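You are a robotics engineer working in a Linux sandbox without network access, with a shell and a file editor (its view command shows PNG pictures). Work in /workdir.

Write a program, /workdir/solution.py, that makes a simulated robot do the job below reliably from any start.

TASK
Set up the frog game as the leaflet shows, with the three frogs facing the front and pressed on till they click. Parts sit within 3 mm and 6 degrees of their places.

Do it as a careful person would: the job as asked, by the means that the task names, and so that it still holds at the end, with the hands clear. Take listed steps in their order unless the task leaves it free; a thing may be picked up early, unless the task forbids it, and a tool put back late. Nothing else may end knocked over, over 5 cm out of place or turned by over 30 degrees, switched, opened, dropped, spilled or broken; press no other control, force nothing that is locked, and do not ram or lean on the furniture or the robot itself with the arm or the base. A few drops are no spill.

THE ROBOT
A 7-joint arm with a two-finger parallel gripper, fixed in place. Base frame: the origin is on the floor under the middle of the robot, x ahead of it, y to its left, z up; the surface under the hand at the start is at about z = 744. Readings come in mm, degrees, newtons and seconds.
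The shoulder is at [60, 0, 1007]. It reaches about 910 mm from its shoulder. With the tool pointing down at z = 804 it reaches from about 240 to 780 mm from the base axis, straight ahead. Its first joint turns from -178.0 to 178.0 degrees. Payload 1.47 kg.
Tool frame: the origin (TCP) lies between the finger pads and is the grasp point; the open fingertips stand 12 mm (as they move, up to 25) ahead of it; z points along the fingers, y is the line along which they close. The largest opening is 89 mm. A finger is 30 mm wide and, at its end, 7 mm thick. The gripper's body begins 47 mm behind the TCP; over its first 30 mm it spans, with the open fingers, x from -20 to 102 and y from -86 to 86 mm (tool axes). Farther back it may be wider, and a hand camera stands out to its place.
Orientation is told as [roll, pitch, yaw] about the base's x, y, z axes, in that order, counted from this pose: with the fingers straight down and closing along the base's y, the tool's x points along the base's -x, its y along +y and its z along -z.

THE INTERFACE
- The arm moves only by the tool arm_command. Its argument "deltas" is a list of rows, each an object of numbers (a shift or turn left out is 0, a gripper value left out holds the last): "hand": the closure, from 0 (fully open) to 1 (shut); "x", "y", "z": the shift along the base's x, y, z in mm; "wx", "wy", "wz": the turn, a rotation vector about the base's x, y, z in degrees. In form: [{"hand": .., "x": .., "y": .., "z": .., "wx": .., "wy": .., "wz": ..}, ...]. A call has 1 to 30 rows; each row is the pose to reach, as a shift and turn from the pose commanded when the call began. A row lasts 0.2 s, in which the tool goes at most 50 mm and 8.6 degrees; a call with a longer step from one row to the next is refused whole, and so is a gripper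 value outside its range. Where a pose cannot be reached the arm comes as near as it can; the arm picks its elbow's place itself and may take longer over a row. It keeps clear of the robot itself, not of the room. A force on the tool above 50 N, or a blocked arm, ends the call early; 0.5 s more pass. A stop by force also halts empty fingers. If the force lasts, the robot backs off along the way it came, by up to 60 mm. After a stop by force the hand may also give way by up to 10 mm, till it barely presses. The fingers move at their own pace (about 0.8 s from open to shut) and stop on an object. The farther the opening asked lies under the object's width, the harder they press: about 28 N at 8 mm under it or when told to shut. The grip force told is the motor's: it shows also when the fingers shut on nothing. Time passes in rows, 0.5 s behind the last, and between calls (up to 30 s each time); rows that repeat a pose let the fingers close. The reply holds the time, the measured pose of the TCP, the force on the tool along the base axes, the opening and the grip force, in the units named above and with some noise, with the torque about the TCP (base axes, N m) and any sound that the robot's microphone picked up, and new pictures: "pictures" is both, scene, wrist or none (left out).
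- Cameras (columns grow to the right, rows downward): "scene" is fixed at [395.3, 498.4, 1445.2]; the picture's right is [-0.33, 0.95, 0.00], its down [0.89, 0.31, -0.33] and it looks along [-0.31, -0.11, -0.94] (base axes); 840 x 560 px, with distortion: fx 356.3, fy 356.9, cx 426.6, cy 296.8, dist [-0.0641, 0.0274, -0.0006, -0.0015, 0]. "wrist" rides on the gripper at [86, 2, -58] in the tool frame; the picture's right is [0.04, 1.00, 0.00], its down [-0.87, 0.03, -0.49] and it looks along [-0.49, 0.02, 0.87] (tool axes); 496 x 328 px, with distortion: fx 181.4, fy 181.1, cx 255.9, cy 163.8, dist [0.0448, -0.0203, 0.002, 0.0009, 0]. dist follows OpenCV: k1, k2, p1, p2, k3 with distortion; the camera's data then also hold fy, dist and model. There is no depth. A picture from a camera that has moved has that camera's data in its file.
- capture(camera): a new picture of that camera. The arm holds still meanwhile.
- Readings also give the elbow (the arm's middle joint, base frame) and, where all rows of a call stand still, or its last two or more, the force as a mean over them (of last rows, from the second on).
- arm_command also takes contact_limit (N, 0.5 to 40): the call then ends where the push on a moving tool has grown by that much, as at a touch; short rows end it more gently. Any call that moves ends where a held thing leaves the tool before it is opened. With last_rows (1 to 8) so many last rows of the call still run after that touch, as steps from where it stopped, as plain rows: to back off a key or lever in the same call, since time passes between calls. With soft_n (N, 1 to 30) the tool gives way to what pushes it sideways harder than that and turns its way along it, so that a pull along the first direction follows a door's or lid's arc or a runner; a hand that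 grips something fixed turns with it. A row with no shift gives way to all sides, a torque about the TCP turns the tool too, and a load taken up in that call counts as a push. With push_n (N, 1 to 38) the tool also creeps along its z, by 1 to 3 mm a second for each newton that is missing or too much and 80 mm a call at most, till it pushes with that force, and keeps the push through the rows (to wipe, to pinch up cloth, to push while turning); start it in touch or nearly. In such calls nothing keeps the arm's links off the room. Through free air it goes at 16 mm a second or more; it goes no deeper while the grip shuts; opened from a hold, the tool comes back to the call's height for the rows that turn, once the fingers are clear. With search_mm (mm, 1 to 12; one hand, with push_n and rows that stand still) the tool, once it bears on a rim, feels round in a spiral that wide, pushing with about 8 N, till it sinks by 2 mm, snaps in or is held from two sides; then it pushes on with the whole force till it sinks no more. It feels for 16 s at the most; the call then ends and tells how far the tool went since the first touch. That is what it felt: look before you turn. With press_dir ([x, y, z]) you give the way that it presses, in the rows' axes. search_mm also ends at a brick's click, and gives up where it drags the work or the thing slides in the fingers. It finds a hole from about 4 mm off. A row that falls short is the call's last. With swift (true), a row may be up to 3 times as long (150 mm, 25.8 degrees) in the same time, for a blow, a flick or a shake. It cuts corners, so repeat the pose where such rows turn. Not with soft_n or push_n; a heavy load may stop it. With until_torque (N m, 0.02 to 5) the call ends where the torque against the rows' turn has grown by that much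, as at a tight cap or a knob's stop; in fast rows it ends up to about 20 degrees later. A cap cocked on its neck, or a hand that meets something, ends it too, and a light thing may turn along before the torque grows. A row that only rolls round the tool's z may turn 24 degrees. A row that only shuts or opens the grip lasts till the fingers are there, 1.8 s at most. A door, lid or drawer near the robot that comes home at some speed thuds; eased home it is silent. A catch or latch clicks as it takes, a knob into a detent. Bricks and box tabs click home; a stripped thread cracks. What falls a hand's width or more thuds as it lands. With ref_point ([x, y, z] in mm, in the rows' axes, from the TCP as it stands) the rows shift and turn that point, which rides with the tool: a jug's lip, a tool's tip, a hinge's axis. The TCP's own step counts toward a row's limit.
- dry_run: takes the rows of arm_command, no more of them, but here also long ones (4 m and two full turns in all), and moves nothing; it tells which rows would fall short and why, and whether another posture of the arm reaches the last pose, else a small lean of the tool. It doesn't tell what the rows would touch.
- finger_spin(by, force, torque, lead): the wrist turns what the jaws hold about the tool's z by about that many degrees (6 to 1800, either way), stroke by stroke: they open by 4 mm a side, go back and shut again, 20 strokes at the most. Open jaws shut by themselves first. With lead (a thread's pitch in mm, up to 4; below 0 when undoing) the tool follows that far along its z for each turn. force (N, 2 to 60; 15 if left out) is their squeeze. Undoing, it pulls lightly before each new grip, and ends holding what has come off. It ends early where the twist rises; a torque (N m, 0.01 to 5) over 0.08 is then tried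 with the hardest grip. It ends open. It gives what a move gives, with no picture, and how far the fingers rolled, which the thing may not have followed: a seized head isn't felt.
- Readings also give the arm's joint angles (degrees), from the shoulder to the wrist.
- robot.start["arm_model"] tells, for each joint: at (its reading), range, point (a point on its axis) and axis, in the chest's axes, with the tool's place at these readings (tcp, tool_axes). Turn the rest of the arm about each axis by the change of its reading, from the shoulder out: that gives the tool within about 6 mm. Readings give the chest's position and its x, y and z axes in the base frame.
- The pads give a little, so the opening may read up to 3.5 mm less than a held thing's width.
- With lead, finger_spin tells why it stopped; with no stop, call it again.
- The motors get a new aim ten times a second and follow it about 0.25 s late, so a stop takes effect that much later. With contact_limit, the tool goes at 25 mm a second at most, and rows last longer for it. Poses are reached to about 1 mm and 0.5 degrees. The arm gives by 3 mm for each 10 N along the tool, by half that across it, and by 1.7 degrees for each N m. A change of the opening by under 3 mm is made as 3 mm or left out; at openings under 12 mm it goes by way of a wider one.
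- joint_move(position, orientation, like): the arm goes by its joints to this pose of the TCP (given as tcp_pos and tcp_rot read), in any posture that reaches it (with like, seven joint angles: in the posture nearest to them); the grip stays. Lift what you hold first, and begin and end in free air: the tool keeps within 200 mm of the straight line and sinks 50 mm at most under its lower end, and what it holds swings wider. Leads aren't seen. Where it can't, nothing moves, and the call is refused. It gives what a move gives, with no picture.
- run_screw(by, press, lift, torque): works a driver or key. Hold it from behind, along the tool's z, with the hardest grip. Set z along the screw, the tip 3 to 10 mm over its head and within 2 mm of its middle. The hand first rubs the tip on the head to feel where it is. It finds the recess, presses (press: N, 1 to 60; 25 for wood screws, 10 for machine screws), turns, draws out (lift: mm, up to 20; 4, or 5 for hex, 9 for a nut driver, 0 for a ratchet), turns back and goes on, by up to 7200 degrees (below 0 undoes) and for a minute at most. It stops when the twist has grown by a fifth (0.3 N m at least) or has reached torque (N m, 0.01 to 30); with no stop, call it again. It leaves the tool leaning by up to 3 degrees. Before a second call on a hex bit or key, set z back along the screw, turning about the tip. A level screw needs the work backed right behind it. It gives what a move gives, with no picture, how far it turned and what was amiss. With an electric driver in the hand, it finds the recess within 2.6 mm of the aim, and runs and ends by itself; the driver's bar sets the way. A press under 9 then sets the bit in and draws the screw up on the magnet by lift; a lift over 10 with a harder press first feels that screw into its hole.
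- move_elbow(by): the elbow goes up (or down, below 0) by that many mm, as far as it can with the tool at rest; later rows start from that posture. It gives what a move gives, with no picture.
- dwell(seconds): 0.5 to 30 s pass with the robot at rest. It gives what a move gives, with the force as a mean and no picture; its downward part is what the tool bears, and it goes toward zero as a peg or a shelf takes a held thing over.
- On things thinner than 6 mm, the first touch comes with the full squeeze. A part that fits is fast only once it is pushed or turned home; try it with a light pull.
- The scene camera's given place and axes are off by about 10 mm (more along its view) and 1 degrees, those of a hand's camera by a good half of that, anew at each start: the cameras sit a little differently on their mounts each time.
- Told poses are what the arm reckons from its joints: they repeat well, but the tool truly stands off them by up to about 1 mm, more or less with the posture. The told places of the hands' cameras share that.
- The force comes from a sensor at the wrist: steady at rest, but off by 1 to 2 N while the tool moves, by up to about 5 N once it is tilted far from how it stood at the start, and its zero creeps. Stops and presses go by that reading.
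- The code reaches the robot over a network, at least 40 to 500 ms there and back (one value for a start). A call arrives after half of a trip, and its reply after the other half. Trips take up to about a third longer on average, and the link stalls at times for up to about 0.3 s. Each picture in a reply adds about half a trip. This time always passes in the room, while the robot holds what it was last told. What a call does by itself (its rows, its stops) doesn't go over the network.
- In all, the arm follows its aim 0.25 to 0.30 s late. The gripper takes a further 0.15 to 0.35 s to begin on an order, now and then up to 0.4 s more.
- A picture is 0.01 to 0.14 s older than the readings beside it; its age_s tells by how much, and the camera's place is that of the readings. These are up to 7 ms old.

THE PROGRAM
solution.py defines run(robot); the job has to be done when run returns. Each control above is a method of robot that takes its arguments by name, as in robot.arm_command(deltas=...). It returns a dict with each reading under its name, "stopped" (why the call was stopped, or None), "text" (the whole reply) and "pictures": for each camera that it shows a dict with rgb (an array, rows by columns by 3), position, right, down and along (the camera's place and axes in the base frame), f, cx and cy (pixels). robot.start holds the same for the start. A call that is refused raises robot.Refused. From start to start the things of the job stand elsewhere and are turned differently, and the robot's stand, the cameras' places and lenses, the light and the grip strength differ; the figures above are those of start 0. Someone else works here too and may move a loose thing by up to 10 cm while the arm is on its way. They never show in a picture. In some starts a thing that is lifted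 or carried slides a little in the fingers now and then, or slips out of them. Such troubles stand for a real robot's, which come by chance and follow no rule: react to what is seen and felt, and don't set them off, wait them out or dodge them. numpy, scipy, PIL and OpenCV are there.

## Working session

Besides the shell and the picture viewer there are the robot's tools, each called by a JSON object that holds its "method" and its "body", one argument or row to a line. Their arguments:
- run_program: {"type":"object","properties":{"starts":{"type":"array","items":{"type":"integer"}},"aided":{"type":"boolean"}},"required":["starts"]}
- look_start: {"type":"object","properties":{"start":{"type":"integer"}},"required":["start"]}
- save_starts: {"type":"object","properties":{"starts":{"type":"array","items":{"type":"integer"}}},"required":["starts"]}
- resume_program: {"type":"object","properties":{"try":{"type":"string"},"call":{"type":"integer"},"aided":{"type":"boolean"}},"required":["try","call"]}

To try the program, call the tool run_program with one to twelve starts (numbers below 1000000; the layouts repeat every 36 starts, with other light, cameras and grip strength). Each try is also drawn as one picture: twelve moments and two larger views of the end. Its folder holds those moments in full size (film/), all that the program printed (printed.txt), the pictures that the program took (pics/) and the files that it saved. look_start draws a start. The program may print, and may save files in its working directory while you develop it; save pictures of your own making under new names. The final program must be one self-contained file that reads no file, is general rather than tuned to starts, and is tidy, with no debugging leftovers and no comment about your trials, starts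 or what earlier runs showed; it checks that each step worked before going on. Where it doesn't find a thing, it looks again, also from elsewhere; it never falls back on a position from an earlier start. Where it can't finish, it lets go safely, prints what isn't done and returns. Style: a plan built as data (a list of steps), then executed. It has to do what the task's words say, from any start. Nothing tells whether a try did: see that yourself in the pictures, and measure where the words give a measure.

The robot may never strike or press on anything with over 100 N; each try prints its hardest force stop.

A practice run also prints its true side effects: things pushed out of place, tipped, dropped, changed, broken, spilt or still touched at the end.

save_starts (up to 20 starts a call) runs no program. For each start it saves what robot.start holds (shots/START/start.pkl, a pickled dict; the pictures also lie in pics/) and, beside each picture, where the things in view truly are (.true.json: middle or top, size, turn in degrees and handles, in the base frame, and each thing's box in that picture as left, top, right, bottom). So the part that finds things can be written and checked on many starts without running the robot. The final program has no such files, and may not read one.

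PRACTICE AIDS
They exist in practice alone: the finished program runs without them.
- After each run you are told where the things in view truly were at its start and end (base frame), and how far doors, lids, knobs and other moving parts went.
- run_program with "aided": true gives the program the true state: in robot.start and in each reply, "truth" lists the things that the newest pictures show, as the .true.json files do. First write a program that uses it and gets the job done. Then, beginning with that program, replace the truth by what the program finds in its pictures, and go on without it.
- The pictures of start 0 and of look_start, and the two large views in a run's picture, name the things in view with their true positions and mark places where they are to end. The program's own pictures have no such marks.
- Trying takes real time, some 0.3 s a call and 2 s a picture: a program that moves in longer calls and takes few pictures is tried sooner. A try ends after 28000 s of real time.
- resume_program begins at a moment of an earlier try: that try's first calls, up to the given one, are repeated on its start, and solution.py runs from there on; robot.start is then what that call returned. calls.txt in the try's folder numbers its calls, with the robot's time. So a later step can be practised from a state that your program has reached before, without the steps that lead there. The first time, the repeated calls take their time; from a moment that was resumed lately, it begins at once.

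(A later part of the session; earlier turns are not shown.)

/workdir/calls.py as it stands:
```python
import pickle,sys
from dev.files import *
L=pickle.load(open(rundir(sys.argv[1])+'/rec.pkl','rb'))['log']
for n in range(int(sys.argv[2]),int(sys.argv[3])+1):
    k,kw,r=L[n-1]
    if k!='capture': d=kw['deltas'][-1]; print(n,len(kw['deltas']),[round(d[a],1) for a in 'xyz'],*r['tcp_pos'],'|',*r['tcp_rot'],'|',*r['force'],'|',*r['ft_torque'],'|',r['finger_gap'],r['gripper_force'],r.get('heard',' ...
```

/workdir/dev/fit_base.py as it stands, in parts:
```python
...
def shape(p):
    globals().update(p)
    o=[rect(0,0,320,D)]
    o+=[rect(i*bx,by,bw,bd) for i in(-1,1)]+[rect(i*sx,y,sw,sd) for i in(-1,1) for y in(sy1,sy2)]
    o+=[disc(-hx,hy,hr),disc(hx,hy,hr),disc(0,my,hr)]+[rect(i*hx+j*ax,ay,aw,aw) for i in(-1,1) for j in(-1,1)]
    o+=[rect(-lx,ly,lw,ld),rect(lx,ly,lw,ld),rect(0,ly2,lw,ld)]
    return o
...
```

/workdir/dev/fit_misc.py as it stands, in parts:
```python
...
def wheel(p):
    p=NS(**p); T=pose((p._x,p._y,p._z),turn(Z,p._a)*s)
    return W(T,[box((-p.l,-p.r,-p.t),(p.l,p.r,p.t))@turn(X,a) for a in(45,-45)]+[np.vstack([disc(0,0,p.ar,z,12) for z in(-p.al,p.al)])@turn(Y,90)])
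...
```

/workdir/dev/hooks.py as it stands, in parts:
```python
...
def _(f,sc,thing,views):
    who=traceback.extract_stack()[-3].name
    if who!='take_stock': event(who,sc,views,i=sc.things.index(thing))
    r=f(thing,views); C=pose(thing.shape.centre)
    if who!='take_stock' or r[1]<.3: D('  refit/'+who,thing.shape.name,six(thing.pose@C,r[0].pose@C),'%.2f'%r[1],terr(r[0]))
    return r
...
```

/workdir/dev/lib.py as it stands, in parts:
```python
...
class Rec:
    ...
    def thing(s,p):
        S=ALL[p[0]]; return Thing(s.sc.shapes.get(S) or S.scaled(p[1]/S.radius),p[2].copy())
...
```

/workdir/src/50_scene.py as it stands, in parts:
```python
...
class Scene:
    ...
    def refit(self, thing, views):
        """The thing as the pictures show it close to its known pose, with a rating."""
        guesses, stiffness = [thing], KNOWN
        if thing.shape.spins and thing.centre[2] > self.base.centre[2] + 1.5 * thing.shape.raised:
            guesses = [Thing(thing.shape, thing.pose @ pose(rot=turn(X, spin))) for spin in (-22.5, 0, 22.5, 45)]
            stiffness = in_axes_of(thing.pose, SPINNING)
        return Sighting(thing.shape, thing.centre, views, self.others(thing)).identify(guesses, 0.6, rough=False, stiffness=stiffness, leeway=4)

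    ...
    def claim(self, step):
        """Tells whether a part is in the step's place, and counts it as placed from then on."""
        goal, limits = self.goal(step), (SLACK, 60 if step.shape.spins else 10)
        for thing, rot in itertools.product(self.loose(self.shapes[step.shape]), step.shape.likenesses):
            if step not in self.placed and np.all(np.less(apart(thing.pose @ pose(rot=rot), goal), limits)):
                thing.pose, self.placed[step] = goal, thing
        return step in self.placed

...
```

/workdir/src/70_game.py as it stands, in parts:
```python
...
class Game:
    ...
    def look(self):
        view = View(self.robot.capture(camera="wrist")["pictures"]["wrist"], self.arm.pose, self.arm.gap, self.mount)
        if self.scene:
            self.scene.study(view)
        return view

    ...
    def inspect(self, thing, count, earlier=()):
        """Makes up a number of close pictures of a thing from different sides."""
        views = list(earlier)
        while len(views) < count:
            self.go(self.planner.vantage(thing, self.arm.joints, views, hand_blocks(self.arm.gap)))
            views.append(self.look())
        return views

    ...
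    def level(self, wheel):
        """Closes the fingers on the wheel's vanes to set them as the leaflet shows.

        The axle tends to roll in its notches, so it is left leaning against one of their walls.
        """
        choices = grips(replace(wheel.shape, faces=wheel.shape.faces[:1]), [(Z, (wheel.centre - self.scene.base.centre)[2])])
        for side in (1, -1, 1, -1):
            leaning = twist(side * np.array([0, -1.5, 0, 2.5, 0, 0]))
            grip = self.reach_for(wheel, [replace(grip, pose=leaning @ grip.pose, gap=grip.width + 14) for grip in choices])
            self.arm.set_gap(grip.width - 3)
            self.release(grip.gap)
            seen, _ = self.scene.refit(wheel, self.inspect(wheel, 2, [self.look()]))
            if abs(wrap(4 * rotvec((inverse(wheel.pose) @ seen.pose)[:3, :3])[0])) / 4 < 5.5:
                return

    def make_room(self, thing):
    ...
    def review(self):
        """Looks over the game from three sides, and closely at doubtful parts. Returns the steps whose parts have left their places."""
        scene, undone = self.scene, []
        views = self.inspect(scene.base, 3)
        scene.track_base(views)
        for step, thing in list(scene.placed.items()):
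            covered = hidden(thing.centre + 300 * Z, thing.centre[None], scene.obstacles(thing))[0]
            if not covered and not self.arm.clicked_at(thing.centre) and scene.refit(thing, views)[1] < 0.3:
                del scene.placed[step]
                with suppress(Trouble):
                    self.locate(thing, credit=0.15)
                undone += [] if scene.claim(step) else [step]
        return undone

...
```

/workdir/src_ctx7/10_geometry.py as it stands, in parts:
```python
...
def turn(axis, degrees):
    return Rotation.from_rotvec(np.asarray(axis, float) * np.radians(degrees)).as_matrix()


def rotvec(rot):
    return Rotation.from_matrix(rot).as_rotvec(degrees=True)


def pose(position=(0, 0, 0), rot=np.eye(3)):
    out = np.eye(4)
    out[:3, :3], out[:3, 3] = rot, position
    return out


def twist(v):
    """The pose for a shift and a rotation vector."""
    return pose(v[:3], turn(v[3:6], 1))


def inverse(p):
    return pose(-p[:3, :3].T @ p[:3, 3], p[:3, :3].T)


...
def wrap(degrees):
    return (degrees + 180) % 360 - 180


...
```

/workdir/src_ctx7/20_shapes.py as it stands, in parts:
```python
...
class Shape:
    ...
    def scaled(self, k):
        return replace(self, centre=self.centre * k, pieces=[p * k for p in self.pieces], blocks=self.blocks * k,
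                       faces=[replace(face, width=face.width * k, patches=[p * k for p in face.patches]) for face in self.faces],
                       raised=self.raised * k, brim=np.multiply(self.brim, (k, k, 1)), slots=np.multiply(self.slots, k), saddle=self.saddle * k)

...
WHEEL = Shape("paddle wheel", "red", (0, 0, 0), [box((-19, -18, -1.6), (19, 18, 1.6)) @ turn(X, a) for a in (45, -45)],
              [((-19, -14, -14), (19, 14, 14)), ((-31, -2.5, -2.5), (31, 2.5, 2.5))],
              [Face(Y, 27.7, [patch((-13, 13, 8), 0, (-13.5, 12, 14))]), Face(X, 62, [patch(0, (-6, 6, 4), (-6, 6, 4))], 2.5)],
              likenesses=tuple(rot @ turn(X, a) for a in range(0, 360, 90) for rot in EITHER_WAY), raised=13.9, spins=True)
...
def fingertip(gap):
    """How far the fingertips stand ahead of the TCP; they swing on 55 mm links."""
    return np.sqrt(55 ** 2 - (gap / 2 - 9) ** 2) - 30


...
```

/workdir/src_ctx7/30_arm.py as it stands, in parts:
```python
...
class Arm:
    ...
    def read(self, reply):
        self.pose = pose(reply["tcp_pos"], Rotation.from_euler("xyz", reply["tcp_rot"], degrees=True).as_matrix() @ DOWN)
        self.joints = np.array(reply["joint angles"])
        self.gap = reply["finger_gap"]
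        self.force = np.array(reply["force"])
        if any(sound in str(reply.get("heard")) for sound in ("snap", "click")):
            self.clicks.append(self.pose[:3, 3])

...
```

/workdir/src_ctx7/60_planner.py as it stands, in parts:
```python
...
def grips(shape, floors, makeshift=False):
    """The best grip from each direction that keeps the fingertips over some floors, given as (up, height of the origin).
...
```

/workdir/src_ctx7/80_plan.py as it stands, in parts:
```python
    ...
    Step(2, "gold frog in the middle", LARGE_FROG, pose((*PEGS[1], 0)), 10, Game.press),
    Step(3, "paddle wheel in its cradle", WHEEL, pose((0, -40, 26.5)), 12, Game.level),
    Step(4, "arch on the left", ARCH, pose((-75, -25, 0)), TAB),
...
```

```bash
cd /workdir && for d in runs/02[467]_*; do echo -n "${d#*start}:$(grep -o 'LEVEL \[[0-9]*\]' $d/dev.txt | grep -o '[0-9]*' | tr '\n' ',')>$(grep -o 'wheel tilt \[[0-9]*\]' $d/dev.txt | grep -o '[0-9]*') "; done; echo
cat > dev/t_light.py <<'E'
from dev.lib import *
import json
def lh(c): c=np.log(np.asarray(c)+8.); return c[...,::2]-c[...,1:2]
def stats(rgb):
    rgb=np.float32(rgb); g=rgb.mean(-1); px=cv2.GaussianBlur(rgb,(0,0),1).reshape(-1,3); sat=(px.max(1)>=250).mean(); h=lh(px)
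    res=g-cv2.medianBlur(np.uint8(g),3); noise=np.std(np.clip(cv2.Laplacian(g,cv2.CV_32F)[(g>60)&(g<200)&(cv2.morphologyEx(cv2.blur(g,(5,5)),cv2.MORPH_GRADIENT,np.ones((7,7)))<10)],-60,60))/4.5
    gr=lambda s:np.percentile(np.hypot(*np.gradient(cv2.GaussianBlur(g,(0,0),s) if s else g)),99.5); sharp=gr(0)/gr(1.5)
    o=px[(px.max(1)<250)&(h[:,0]>-.08)]; w=np.median(o[o.min(1)>=np.percentile(o.min(1),99)],0); W=lh(w); h=h-W
    t=(h[:,0]<-.12)&(h[:,0]>-.6)&(abs(h[:,1])<.2)&(px[:,1]>70)
    return np.r_[sat*100,np.median(px[t,1]),W,np.median(h[t],0),noise,sharp]
S={n:stats(pickle.load(open('shots/%d/start.pkl'%n,'rb'))['pictures']['wrist']['rgb']) for n in range(1000,1120)}
D={d[5:]:stats(cv2.imread(d+'/pics/000_wrist.png')[...,::-1]) for d in glob.glob('runs/02[0467]_*')+glob.glob('runs/018_*')}
A=np.array(list(S.values())); B=np.array(list(D.values())); N=list(S)
for j,nm in enumerate('sat bright wr wb tr tb noise sharp'.split()):
    o=np.argsort(A[:,j]); print(nm,'run range %.2f %.2f'%(B[:,j].min(),B[:,j].max()),'|',' '.join('%d:%.2f'%(N[i],A[i,j]) for i in list(o[:3])+list(o[-3:])))
print(D['027_start189'])
E
python3 -m dev.t_light
```

```text
144:10,7,> 149:0,>3 151:9,>5 152:9,>3 155:9,>2 167:10,>7 172:8,22,22,27,>9 173:9,>2 175:9,> 176:5,>3 177:9,>4 179:8,>9 158:8,> 159:8,> 161:9,>3 163:10,>2 164:3,9,>3 168:4,>3 169:10,>4 170:9,>3 174:4,>4 178:9,5,>5 180:9,>3 211:9,>3 181:0,>3 182:0,>3 183:11,>3 184:9,>3 186:10,>3 189:> 190:10,>4 192:9,>3 193:9,>4 196:9,3,>8 198:9,>5 201:0,>4 
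sat run range 0.00 11.17 | 1001:0.00 1005:0.00 1009:0.00 1015:6.57 1079:10.39 1030:18.43
bright run range 109.24 190.31 | 1114:94.48 1100:102.13 1045:105.80 1105:180.61 1118:181.87 1030:181.97
wr run range -0.08 0.13 | 1117:-0.07 1046:-0.06 1103:-0.05 1092:0.14 1113:0.14 1082:0.14
wb run range -0.17 0.05 | 1080:-0.18 1012:-0.17 1118:-0.17 1011:0.02 1042:0.04 1021:0.06
tr run range -0.42 -0.16 | 1094:-0.41 1034:-0.40 1013:-0.39 1053:-0.21 1021:-0.21 1056:-0.19
tb run range -0.13 0.09 | 1025:-0.17 1074:-0.15 1030:-0.14 1007:0.11 1078:0.12 1072:0.15
noise run range 0.64 1.71 | 1082:0.54 1095:0.58 1005:0.58 1033:1.66 1051:1.70 1030:1.75
sharp run range 1.57 2.52 | 1010:1.51 1048:1.55 1061:1.56 1001:2.54 1055:2.56 1060:2.56
[  0.35 190.31   0.03  -0.1   -0.22   0.06   1.04   2.1 ]
```

```bash
cd /workdir && python3 - <<'E'
import pickle,glob,re
for nm in ['024_start167','024_start172','024_start179','027_start196','024_start151','026_start164','026_start178','027_start198']:
    R=pickle.load(open('runs/%s/rec.pkl'%nm,'rb')); s=''; last=None
    for i,(k,_,r) in enumerate(R['log']):
        if k=='capture':
            for t in r.get('truth',[]):
                if 'wheel' in t['name'] and 'centre' in t and t['centre'][2]>800 and t['centre'][2]<850 and t['tilt']!=last: last=t['tilt']; s+=' %d:%s'%(i+1,last)
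    print(nm,s)
    L=open('runs/%s/dev.txt'%nm).read()
    print('    meas',[(m[0],m[1].split()[3],m[2]) for m in re.findall(r'\[(\d+)\] +refit/level paddle wheel \[(.*?)\].*?t\d+/(\d+)',L)],' '.join(m[0]+m[1][:4] for m in re.findall(r'\[(\d+)\] == (.*)',L))[30:])
E
```

```text
024_start167  307:9 309:10 316:4 494:5 526:6 552:7
    meas [('318', '3.8', '4')]  247gold 285padd 318arch 345arch 373lowe 394lowe 415uppe 435uppe 457back 497side 529side 555revi
024_start172  280:9 282:8 290:22 310:27 320:14 322:12 324:10 326:9
    meas [('292', '-19.9', '22'), ('302', '-21.2', '22'), ('312', '-25.8', '27'), ('322', '-14.4', '12')] 223gold 259padd 322arch 347arch 371lowe 392lowe 415uppe 436uppe 461back 502side 532side 559revi
024_start179  260:13 262:8 270:4 295:5 438:9
    meas [('272', '3.3', '4')] 236padd 272arch 297arch 322lowe 343lowe 366uppe 391uppe 413back 441side 467side 498revi
027_start196  354:9 363:3 372:5 422:6 564:8
    meas [('365', '8.2', '3'), ('374', '-3.2', '5')] 300gold 335padd 374arch 400arch 425lowe 451lowe 472uppe 492uppe 512back 538side 567side 611side 641revi
024_start151  255:10 257:9 265:2 343:4 449:5
    meas [('267', '2.1', '2')] 267arch 292arch 318lowe 346lowe 369uppe 389uppe 414back 451side 476side 505revi
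026_start164  259:3 268:10 270:9 277:2 305:3
    meas [('270', '9.', '9'), ('279', '-1.8', '2')] 238padd 279arch 307arch 334lowe 349lowe 377lowe 418lowe 442uppe 465uppe 486back 525side 551side 579revi
026_start178  248:9 258:5
    meas [('260', '8.2', '5'), ('270', '-0.7', '5')]  270arch 295arch 318lowe 339lowe 354lowe 381uppe 401uppe 425back 451side 478side 508revi
027_start198  175:9 184:4 372:5
    meas [('186', '4.5', '4')] 186arch 209arch 233lowe 256lowe 276uppe 298uppe 321back 349side 374side 398revi
```

```bash
cd /workdir && python3 - <<'E'
import glob,re
o=[]
for d in sorted(glob.glob('runs/02[467]_*')):
    L=open(d+'/dev.txt').read()
    o+=['%s:%s/%s'%(d[-3:],m[1].split()[3],m[2]) for m in re.findall(r'\[(\d+)\] +refit/level paddle wheel \[(.*?)\].*?t\d+/(\d+)',L)]
print(' '.join(o))
E
grep "refit/level" runs/027_start196/dev.txt runs/026_start178/dev.txt | cut -c1-150; grep -n "WHEEL" -A6 src/20_shapes.py | head -30; head -3 runs/027_start196/dev.txt | cut -c1-200; grep -h "^\[[0-9]*\] base" runs/027_start*/dev.txt | cut -c1-150
```

```text
144:6.9/7 144:0.6/2 149:3.3/2 151:2.1/2 152:-5./2 155:2.7/2 167:3.8/4 172:-19.9/22 172:-21.2/22 172:-25.8/27 172:-14.4/12 173:-4.6/2 175:0.4/1 176:-2.4/2 177:3.2/2 179:3.3/4 158:-4.7/2 159:3.1/2 161:3.3/2 163:1.5/2 164:9./9 164:-1.8/2 168:1.4/2 169:2.9/2 170:-4.7/2 174:5.1/3 178:8.2/5 178:-0.7/5 180:1.1/2 211:1.6/2 181:2.1/2 182:1.2/1 183:1.8/2 184:2./2 186:1.6/2 190:1.4/3 192:1.8/2 193:0.9/2 196:8.2/3 196:-3.2/5 198:4.5/4 201:2.4/3
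runs/027_start196/dev.txt:[365]   refit/level paddle wheel [0.7 0.5 0.  8.2 0.  0.2] 0.69 <err [0.4 0.8] top1.6 y0.6 t8/3>
runs/027_start196/dev.txt:[374]   refit/level paddle wheel [ 0.7  1.  -0.  -3.2  0.  -0.1] 0.73 <err [-0.3  0.3] top-0.3 y0.4 t3/5>
runs/026_start178/dev.txt:[260]   refit/level paddle wheel [ 0.7 -1.  -0.   8.2  0.   0.1] 0.65 <err [ 0.9 -0.8] top1.8 y0.1 t8/5>
runs/026_start178/dev.txt:[270]   refit/level paddle wheel [ 0.9  0.2 -0.  -0.7 -0.  -0.2] 0.61 <err [ 0.7 -0.9] top0.5 y-0.3 t1/5>
121:WHEEL = Shape("paddle wheel", "red", (0, 0, 0), [box((-19, -18, -1.6), (19, 18, 1.6)) @ turn(X, a) for a in (45, -45)],
122-              [((-19, -14, -14), (19, 14, 14)), ((-31, -2.5, -2.5), (31, 2.5, 2.5))],
123-              [Face(Y, 27.7, [patch((-13, 13, 8), 0, (-13.5, 12, 14))]), Face(X, 62, [patch(0, (-6, 6, 4), (-6, 6, 4))], 2.5)],
124-              likenesses=tuple(rot @ turn(X, a) for a in range(0, 360, 90) for rot in EITHER_WAY), raised=13.9, spins=True)
125-ARCH = arch()
126-GOLD_RING = ring("gold ring", "gold")
127-SILVER_RING = ring("silver ring", "pale")
[37]   huntS back board [285. 516. 821.] yaw50 up 0.71 <err [0.2 0.7] top1.0 y0.0 t0/0>
[37]   huntS side board [206. 596. 796.] yaw50 up 0.77 <err [-2.  -0.7] top0.4 y0.2 t0/0>
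[37]   huntS side board [250. 560. 796.] yaw51 up 0.61 <err [-1.5 -0.7] top0.4 y0.6 t0/0>
[36] base base [314. 431. 814.] yaw-38 up s 0.928 table 748.7 mount [ 3.3  7.2 -2.4  0.2  0.4  0.3]
[36] base base [275. 422. 799.] yaw-51 up s 0.930 table 733.9 mount [ -0.3   3.7 -20.    0.4   0.4  -0.3]
[35] base base [407. 448. 815.] yaw-46 up s 0.968 table 747.0 mount [-0.7  6.9 -1.7 -0.  -0.2  0.3]
[35] base base [235. 473. 803.] yaw-48 up s 0.957 table 736.2 mount [-0.2  2.5 -4.1 -0.5  0.1 -0.3]
[37] base base [408. 481. 796.] yaw-31 up s 0.936 table 730.5 mount [  5.    4.3 -12.5  -0.    0.5  -0.2]
[35] base base [295. 468. 819.] yaw-27 up s 1.000 table 748.6 mount [-0.   3.6 -2.8 -0.4 -0.3  0.3]
[36] base base [ 474. -147.  803.] yaw-112 up s 0.991 table 733.7 mount [-1.8 -0.2  3.1 -0.7  1.  -0.6]
[35] base base [408. 414. 818.] yaw-44 up s 0.969 table 749.8 mount [ 3.7 -1.7 -1.4 -0.1  0.1 -0.2]
[37] base base [410. 276. 816.] yaw-32 up s 0.970 table 748.1 mount [-1.8  3.8  0.6  0.3  0.3  0.1]
[35] base base [424. 347. 810.] yaw-77 up s 0.972 table 741.8 mount [-0.1  6.  -0.5  0.  -0.3 -0.1]
[34] base base [434. 415. 809.] yaw-66 up s 0.997 table 739.4 mount [ 7.7 -0.6 -2.6 -0.3  0.2 -0.3]
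```

```bash
cd /workdir && python3 - <<'E'
from dev.lib import *
W=WHEEL.scaled(.95)
for g in grips(replace(W,faces=W.faces[:1]),[(Z,26.5*.95)]):
    if g.pose[2,2]<-.99: print(g.pose[:3,3], 'tips',g.pose[2,3]-fingertip(g.width-2),g.gap)
E
python3 calls.py 024/172 283 289 | cut -c1-150; grep -h "^\[[0-9]*\] base" runs/024_start172/dev.txt;  python3 calls.py 027/183 217 222 | cut -c1-150; grep "^\[28[0-9]\].*refit" runs/024_start172/dev.txt | cut -c1-150
```

```text
[ 0.   0.  11.2] tips -13.7125 40.315
[ 0.   0.  11.2] tips -13.7125 33.315
[ 0.   0.  11.2] tips -13.7125 40.315
[ 0.   0.  11.2] tips -13.7125 33.315
283 17 [-9.8, -1.3, 1.3] 419.8 293.4 920.9 | 2.3 -0.2 -84.9 | 0.4 0.0 1.0 | 0.01 0.07 0.03 | 40.8 0.2 
284 3 [0.0, 0.0, -40.0] 420.2 292.9 881.1 | 2.3 -0.2 -85.0 | 0.5 -0.1 1.2 | 0.02 0.09 0.02 | 40.8 0.1 
285 2 [2.0, 0.2, -45.0] 422.1 293.6 835.7 | 2.3 -0.2 -85.0 | 0.6 -0.3 1.2 | 0.06 0.1 0.03 | 40.8 0.1 
286 1 [0.0, 0.0, 0.0] 422.9 293.3 836.1 | 2.5 0.2 -85.0 | 2.8 0.0 1.5 | 0.03 0.04 0.08 | 28.0 17.8 
287 1 [0.0, 0.0, 0.0] 422.0 293.0 835.8 | 2.5 0.2 -85.0 | 0.6 0.0 1.6 | 0.02 0.02 0.01 | 30.7 0.3 
288 1 [0.0, 0.0, 0.0] 422.0 293.0 835.8 | 2.5 0.2 -85.0 | 0.3 0.0 1.3 | 0.0 0.04 0.02 | 40.8 0.2 
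289 5 [-2.0, -0.2, 45.0] 420.5 292.8 880.9 | 2.5 0.2 -85.0 | 0.1 0.0 1.2 | 0.0 0.01 0.02 | 40.8 0.0 
[38] base base [463. 296. 800.] yaw-85 up s 0.985 table 730.7 mount [ 2.3  4.5 11.1 -0.1  0.3  0.3]
218 19 [-6.4, -7.4, -37.4] 376.4 417.5 896.7 | 2.8 -0.1 -46.5 | 0.0 -0.1 0.3 | 0.0 0.0 -0.01 | 40.5 0.0 
219 2 [1.4, 1.4, -45.0] 377.0 419.1 851.5 | 2.7 -0.1 -46.6 | 0.2 0.3 0.4 | -0.07 0.02 -0.01 | 40.5 0.0 
220 1 [0.0, 0.0, 0.0] 378.3 420.1 851.7 | 3.1 -0.1 -46.4 | 1.6 2.1 0.7 | 0.0 -0.02 0.05 | 27.2 19.1 
221 1 [0.0, 0.0, 0.0] 377.1 419.4 851.8 | 2.7 -0.3 -46.4 | 0.0 -0.1 0.0 | 0.0 0.0 -0.01 | 30.5 0.0 
222 1 [0.0, 0.0, 0.0] 377.1 419.5 851.9 | 2.7 -0.3 -46.4 | 0.3 0.0 0.1 | -0.01 0.04 -0.01 | 40.5 0.1 
[282]   refit/follow_up paddle wheel [-0.8 -0.3 -0.   8.4 -0.  -0. ] 0.68 <err [-0.2 -0.3] top-0.1 y0.0 t8/8>
```

```bash
cd /workdir && python3 - <<'E'
from dev.ed import sub
sub('src/70_game.py',('''            leaning = twist(side * np.array([0, -1.5, 0, 2.5, 0, 0]))
''','''            leaning = pose((0, -1.5 * side, -4), turn(X, 2 * side))
'''),('''            seen, _ = self.scene.refit(wheel, self.inspect(wheel, 2, [self.look()]))
            if abs(wrap(4 * rotvec((inverse(wheel.pose) @ seen.pose)[:3, :3])[0])) / 4 < 5.5:
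                return
''','''            if self.is_level(wheel):
                return

    def is_level(self, wheel):
        seen, _ = self.scene.refit(wheel, self.inspect(wheel, 3, [self.look()]))
        return abs(wrap(4 * rotvec((inverse(wheel.pose) @ seen.pose)[:3, :3])[0])) / 4 < 5.8
'''),('''                undone += [] if scene.claim(step) else [step]
''','''            if not scene.claim(step) or thing.shape.spins and not self.is_level(thing):
                undone.append(step)
'''),("Returns the steps whose parts have left their places.","Returns the steps that have to be done again."))
sub('src/80_plan.py',("pose((0, -40, 26.5)), 12,","pose((0, -40, 26.5)), 24,"))
E
grep -n "def review" -A18 src/70_game.py; sed -i "s/if who!='take_stock': event/if who!='take_stock': event/" dev/hooks.py; ./build.sh dev "MAXT=12; MAXCALLS=1400"; python3 -c "
for n in (1030,1114,1117,1082,1080,1021,1056,1025,1072,1010,1051,1079): print(n,n%36,end=' | ')"
```

```text
359:    def review(self):
360-        """Looks over the game from three sides, and closely at doubtful parts. Returns the steps that have to be done again."""
361-        scene, undone = self.scene, []
362-        views = self.inspect(scene.base, 3)
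363-        scene.track_base(views)
364-        for step, thing in list(scene.placed.items()):
365-            covered = hidden(thing.centre + 300 * Z, thing.centre[None], scene.obstacles(thing))[0]
366-            if not covered and not self.arm.clicked_at(thing.centre) and scene.refit(thing, views)[1] < 0.3:
367-                del scene.placed[step]
368-                with suppress(Trouble):
369-                    self.locate(thing, credit=0.15)
370-            if not scene.claim(step) or thing.shape.spins and not self.is_level(thing):
371-                undone.append(step)
372-        return undone
373-
374-    def withdraw(self):
375-        """Takes the hand high above the table."""
376-        azimuth = heading(self.arm.pose[:3, 3] - self.planner.kinematics.shoulder)
377-        next(self.tour((azimuth + side, 480, 400, 10) for side in (0, -25, 25, -50, 50)), None)
1924 solution.py
1030 22 | 1114 34 | 1117 1 | 1082 2 | 1080 0 | 1021 13 | 1056 12 | 1025 17 | 1072 28 | 1010 2 | 1051 7 | 1079 35 | 
```

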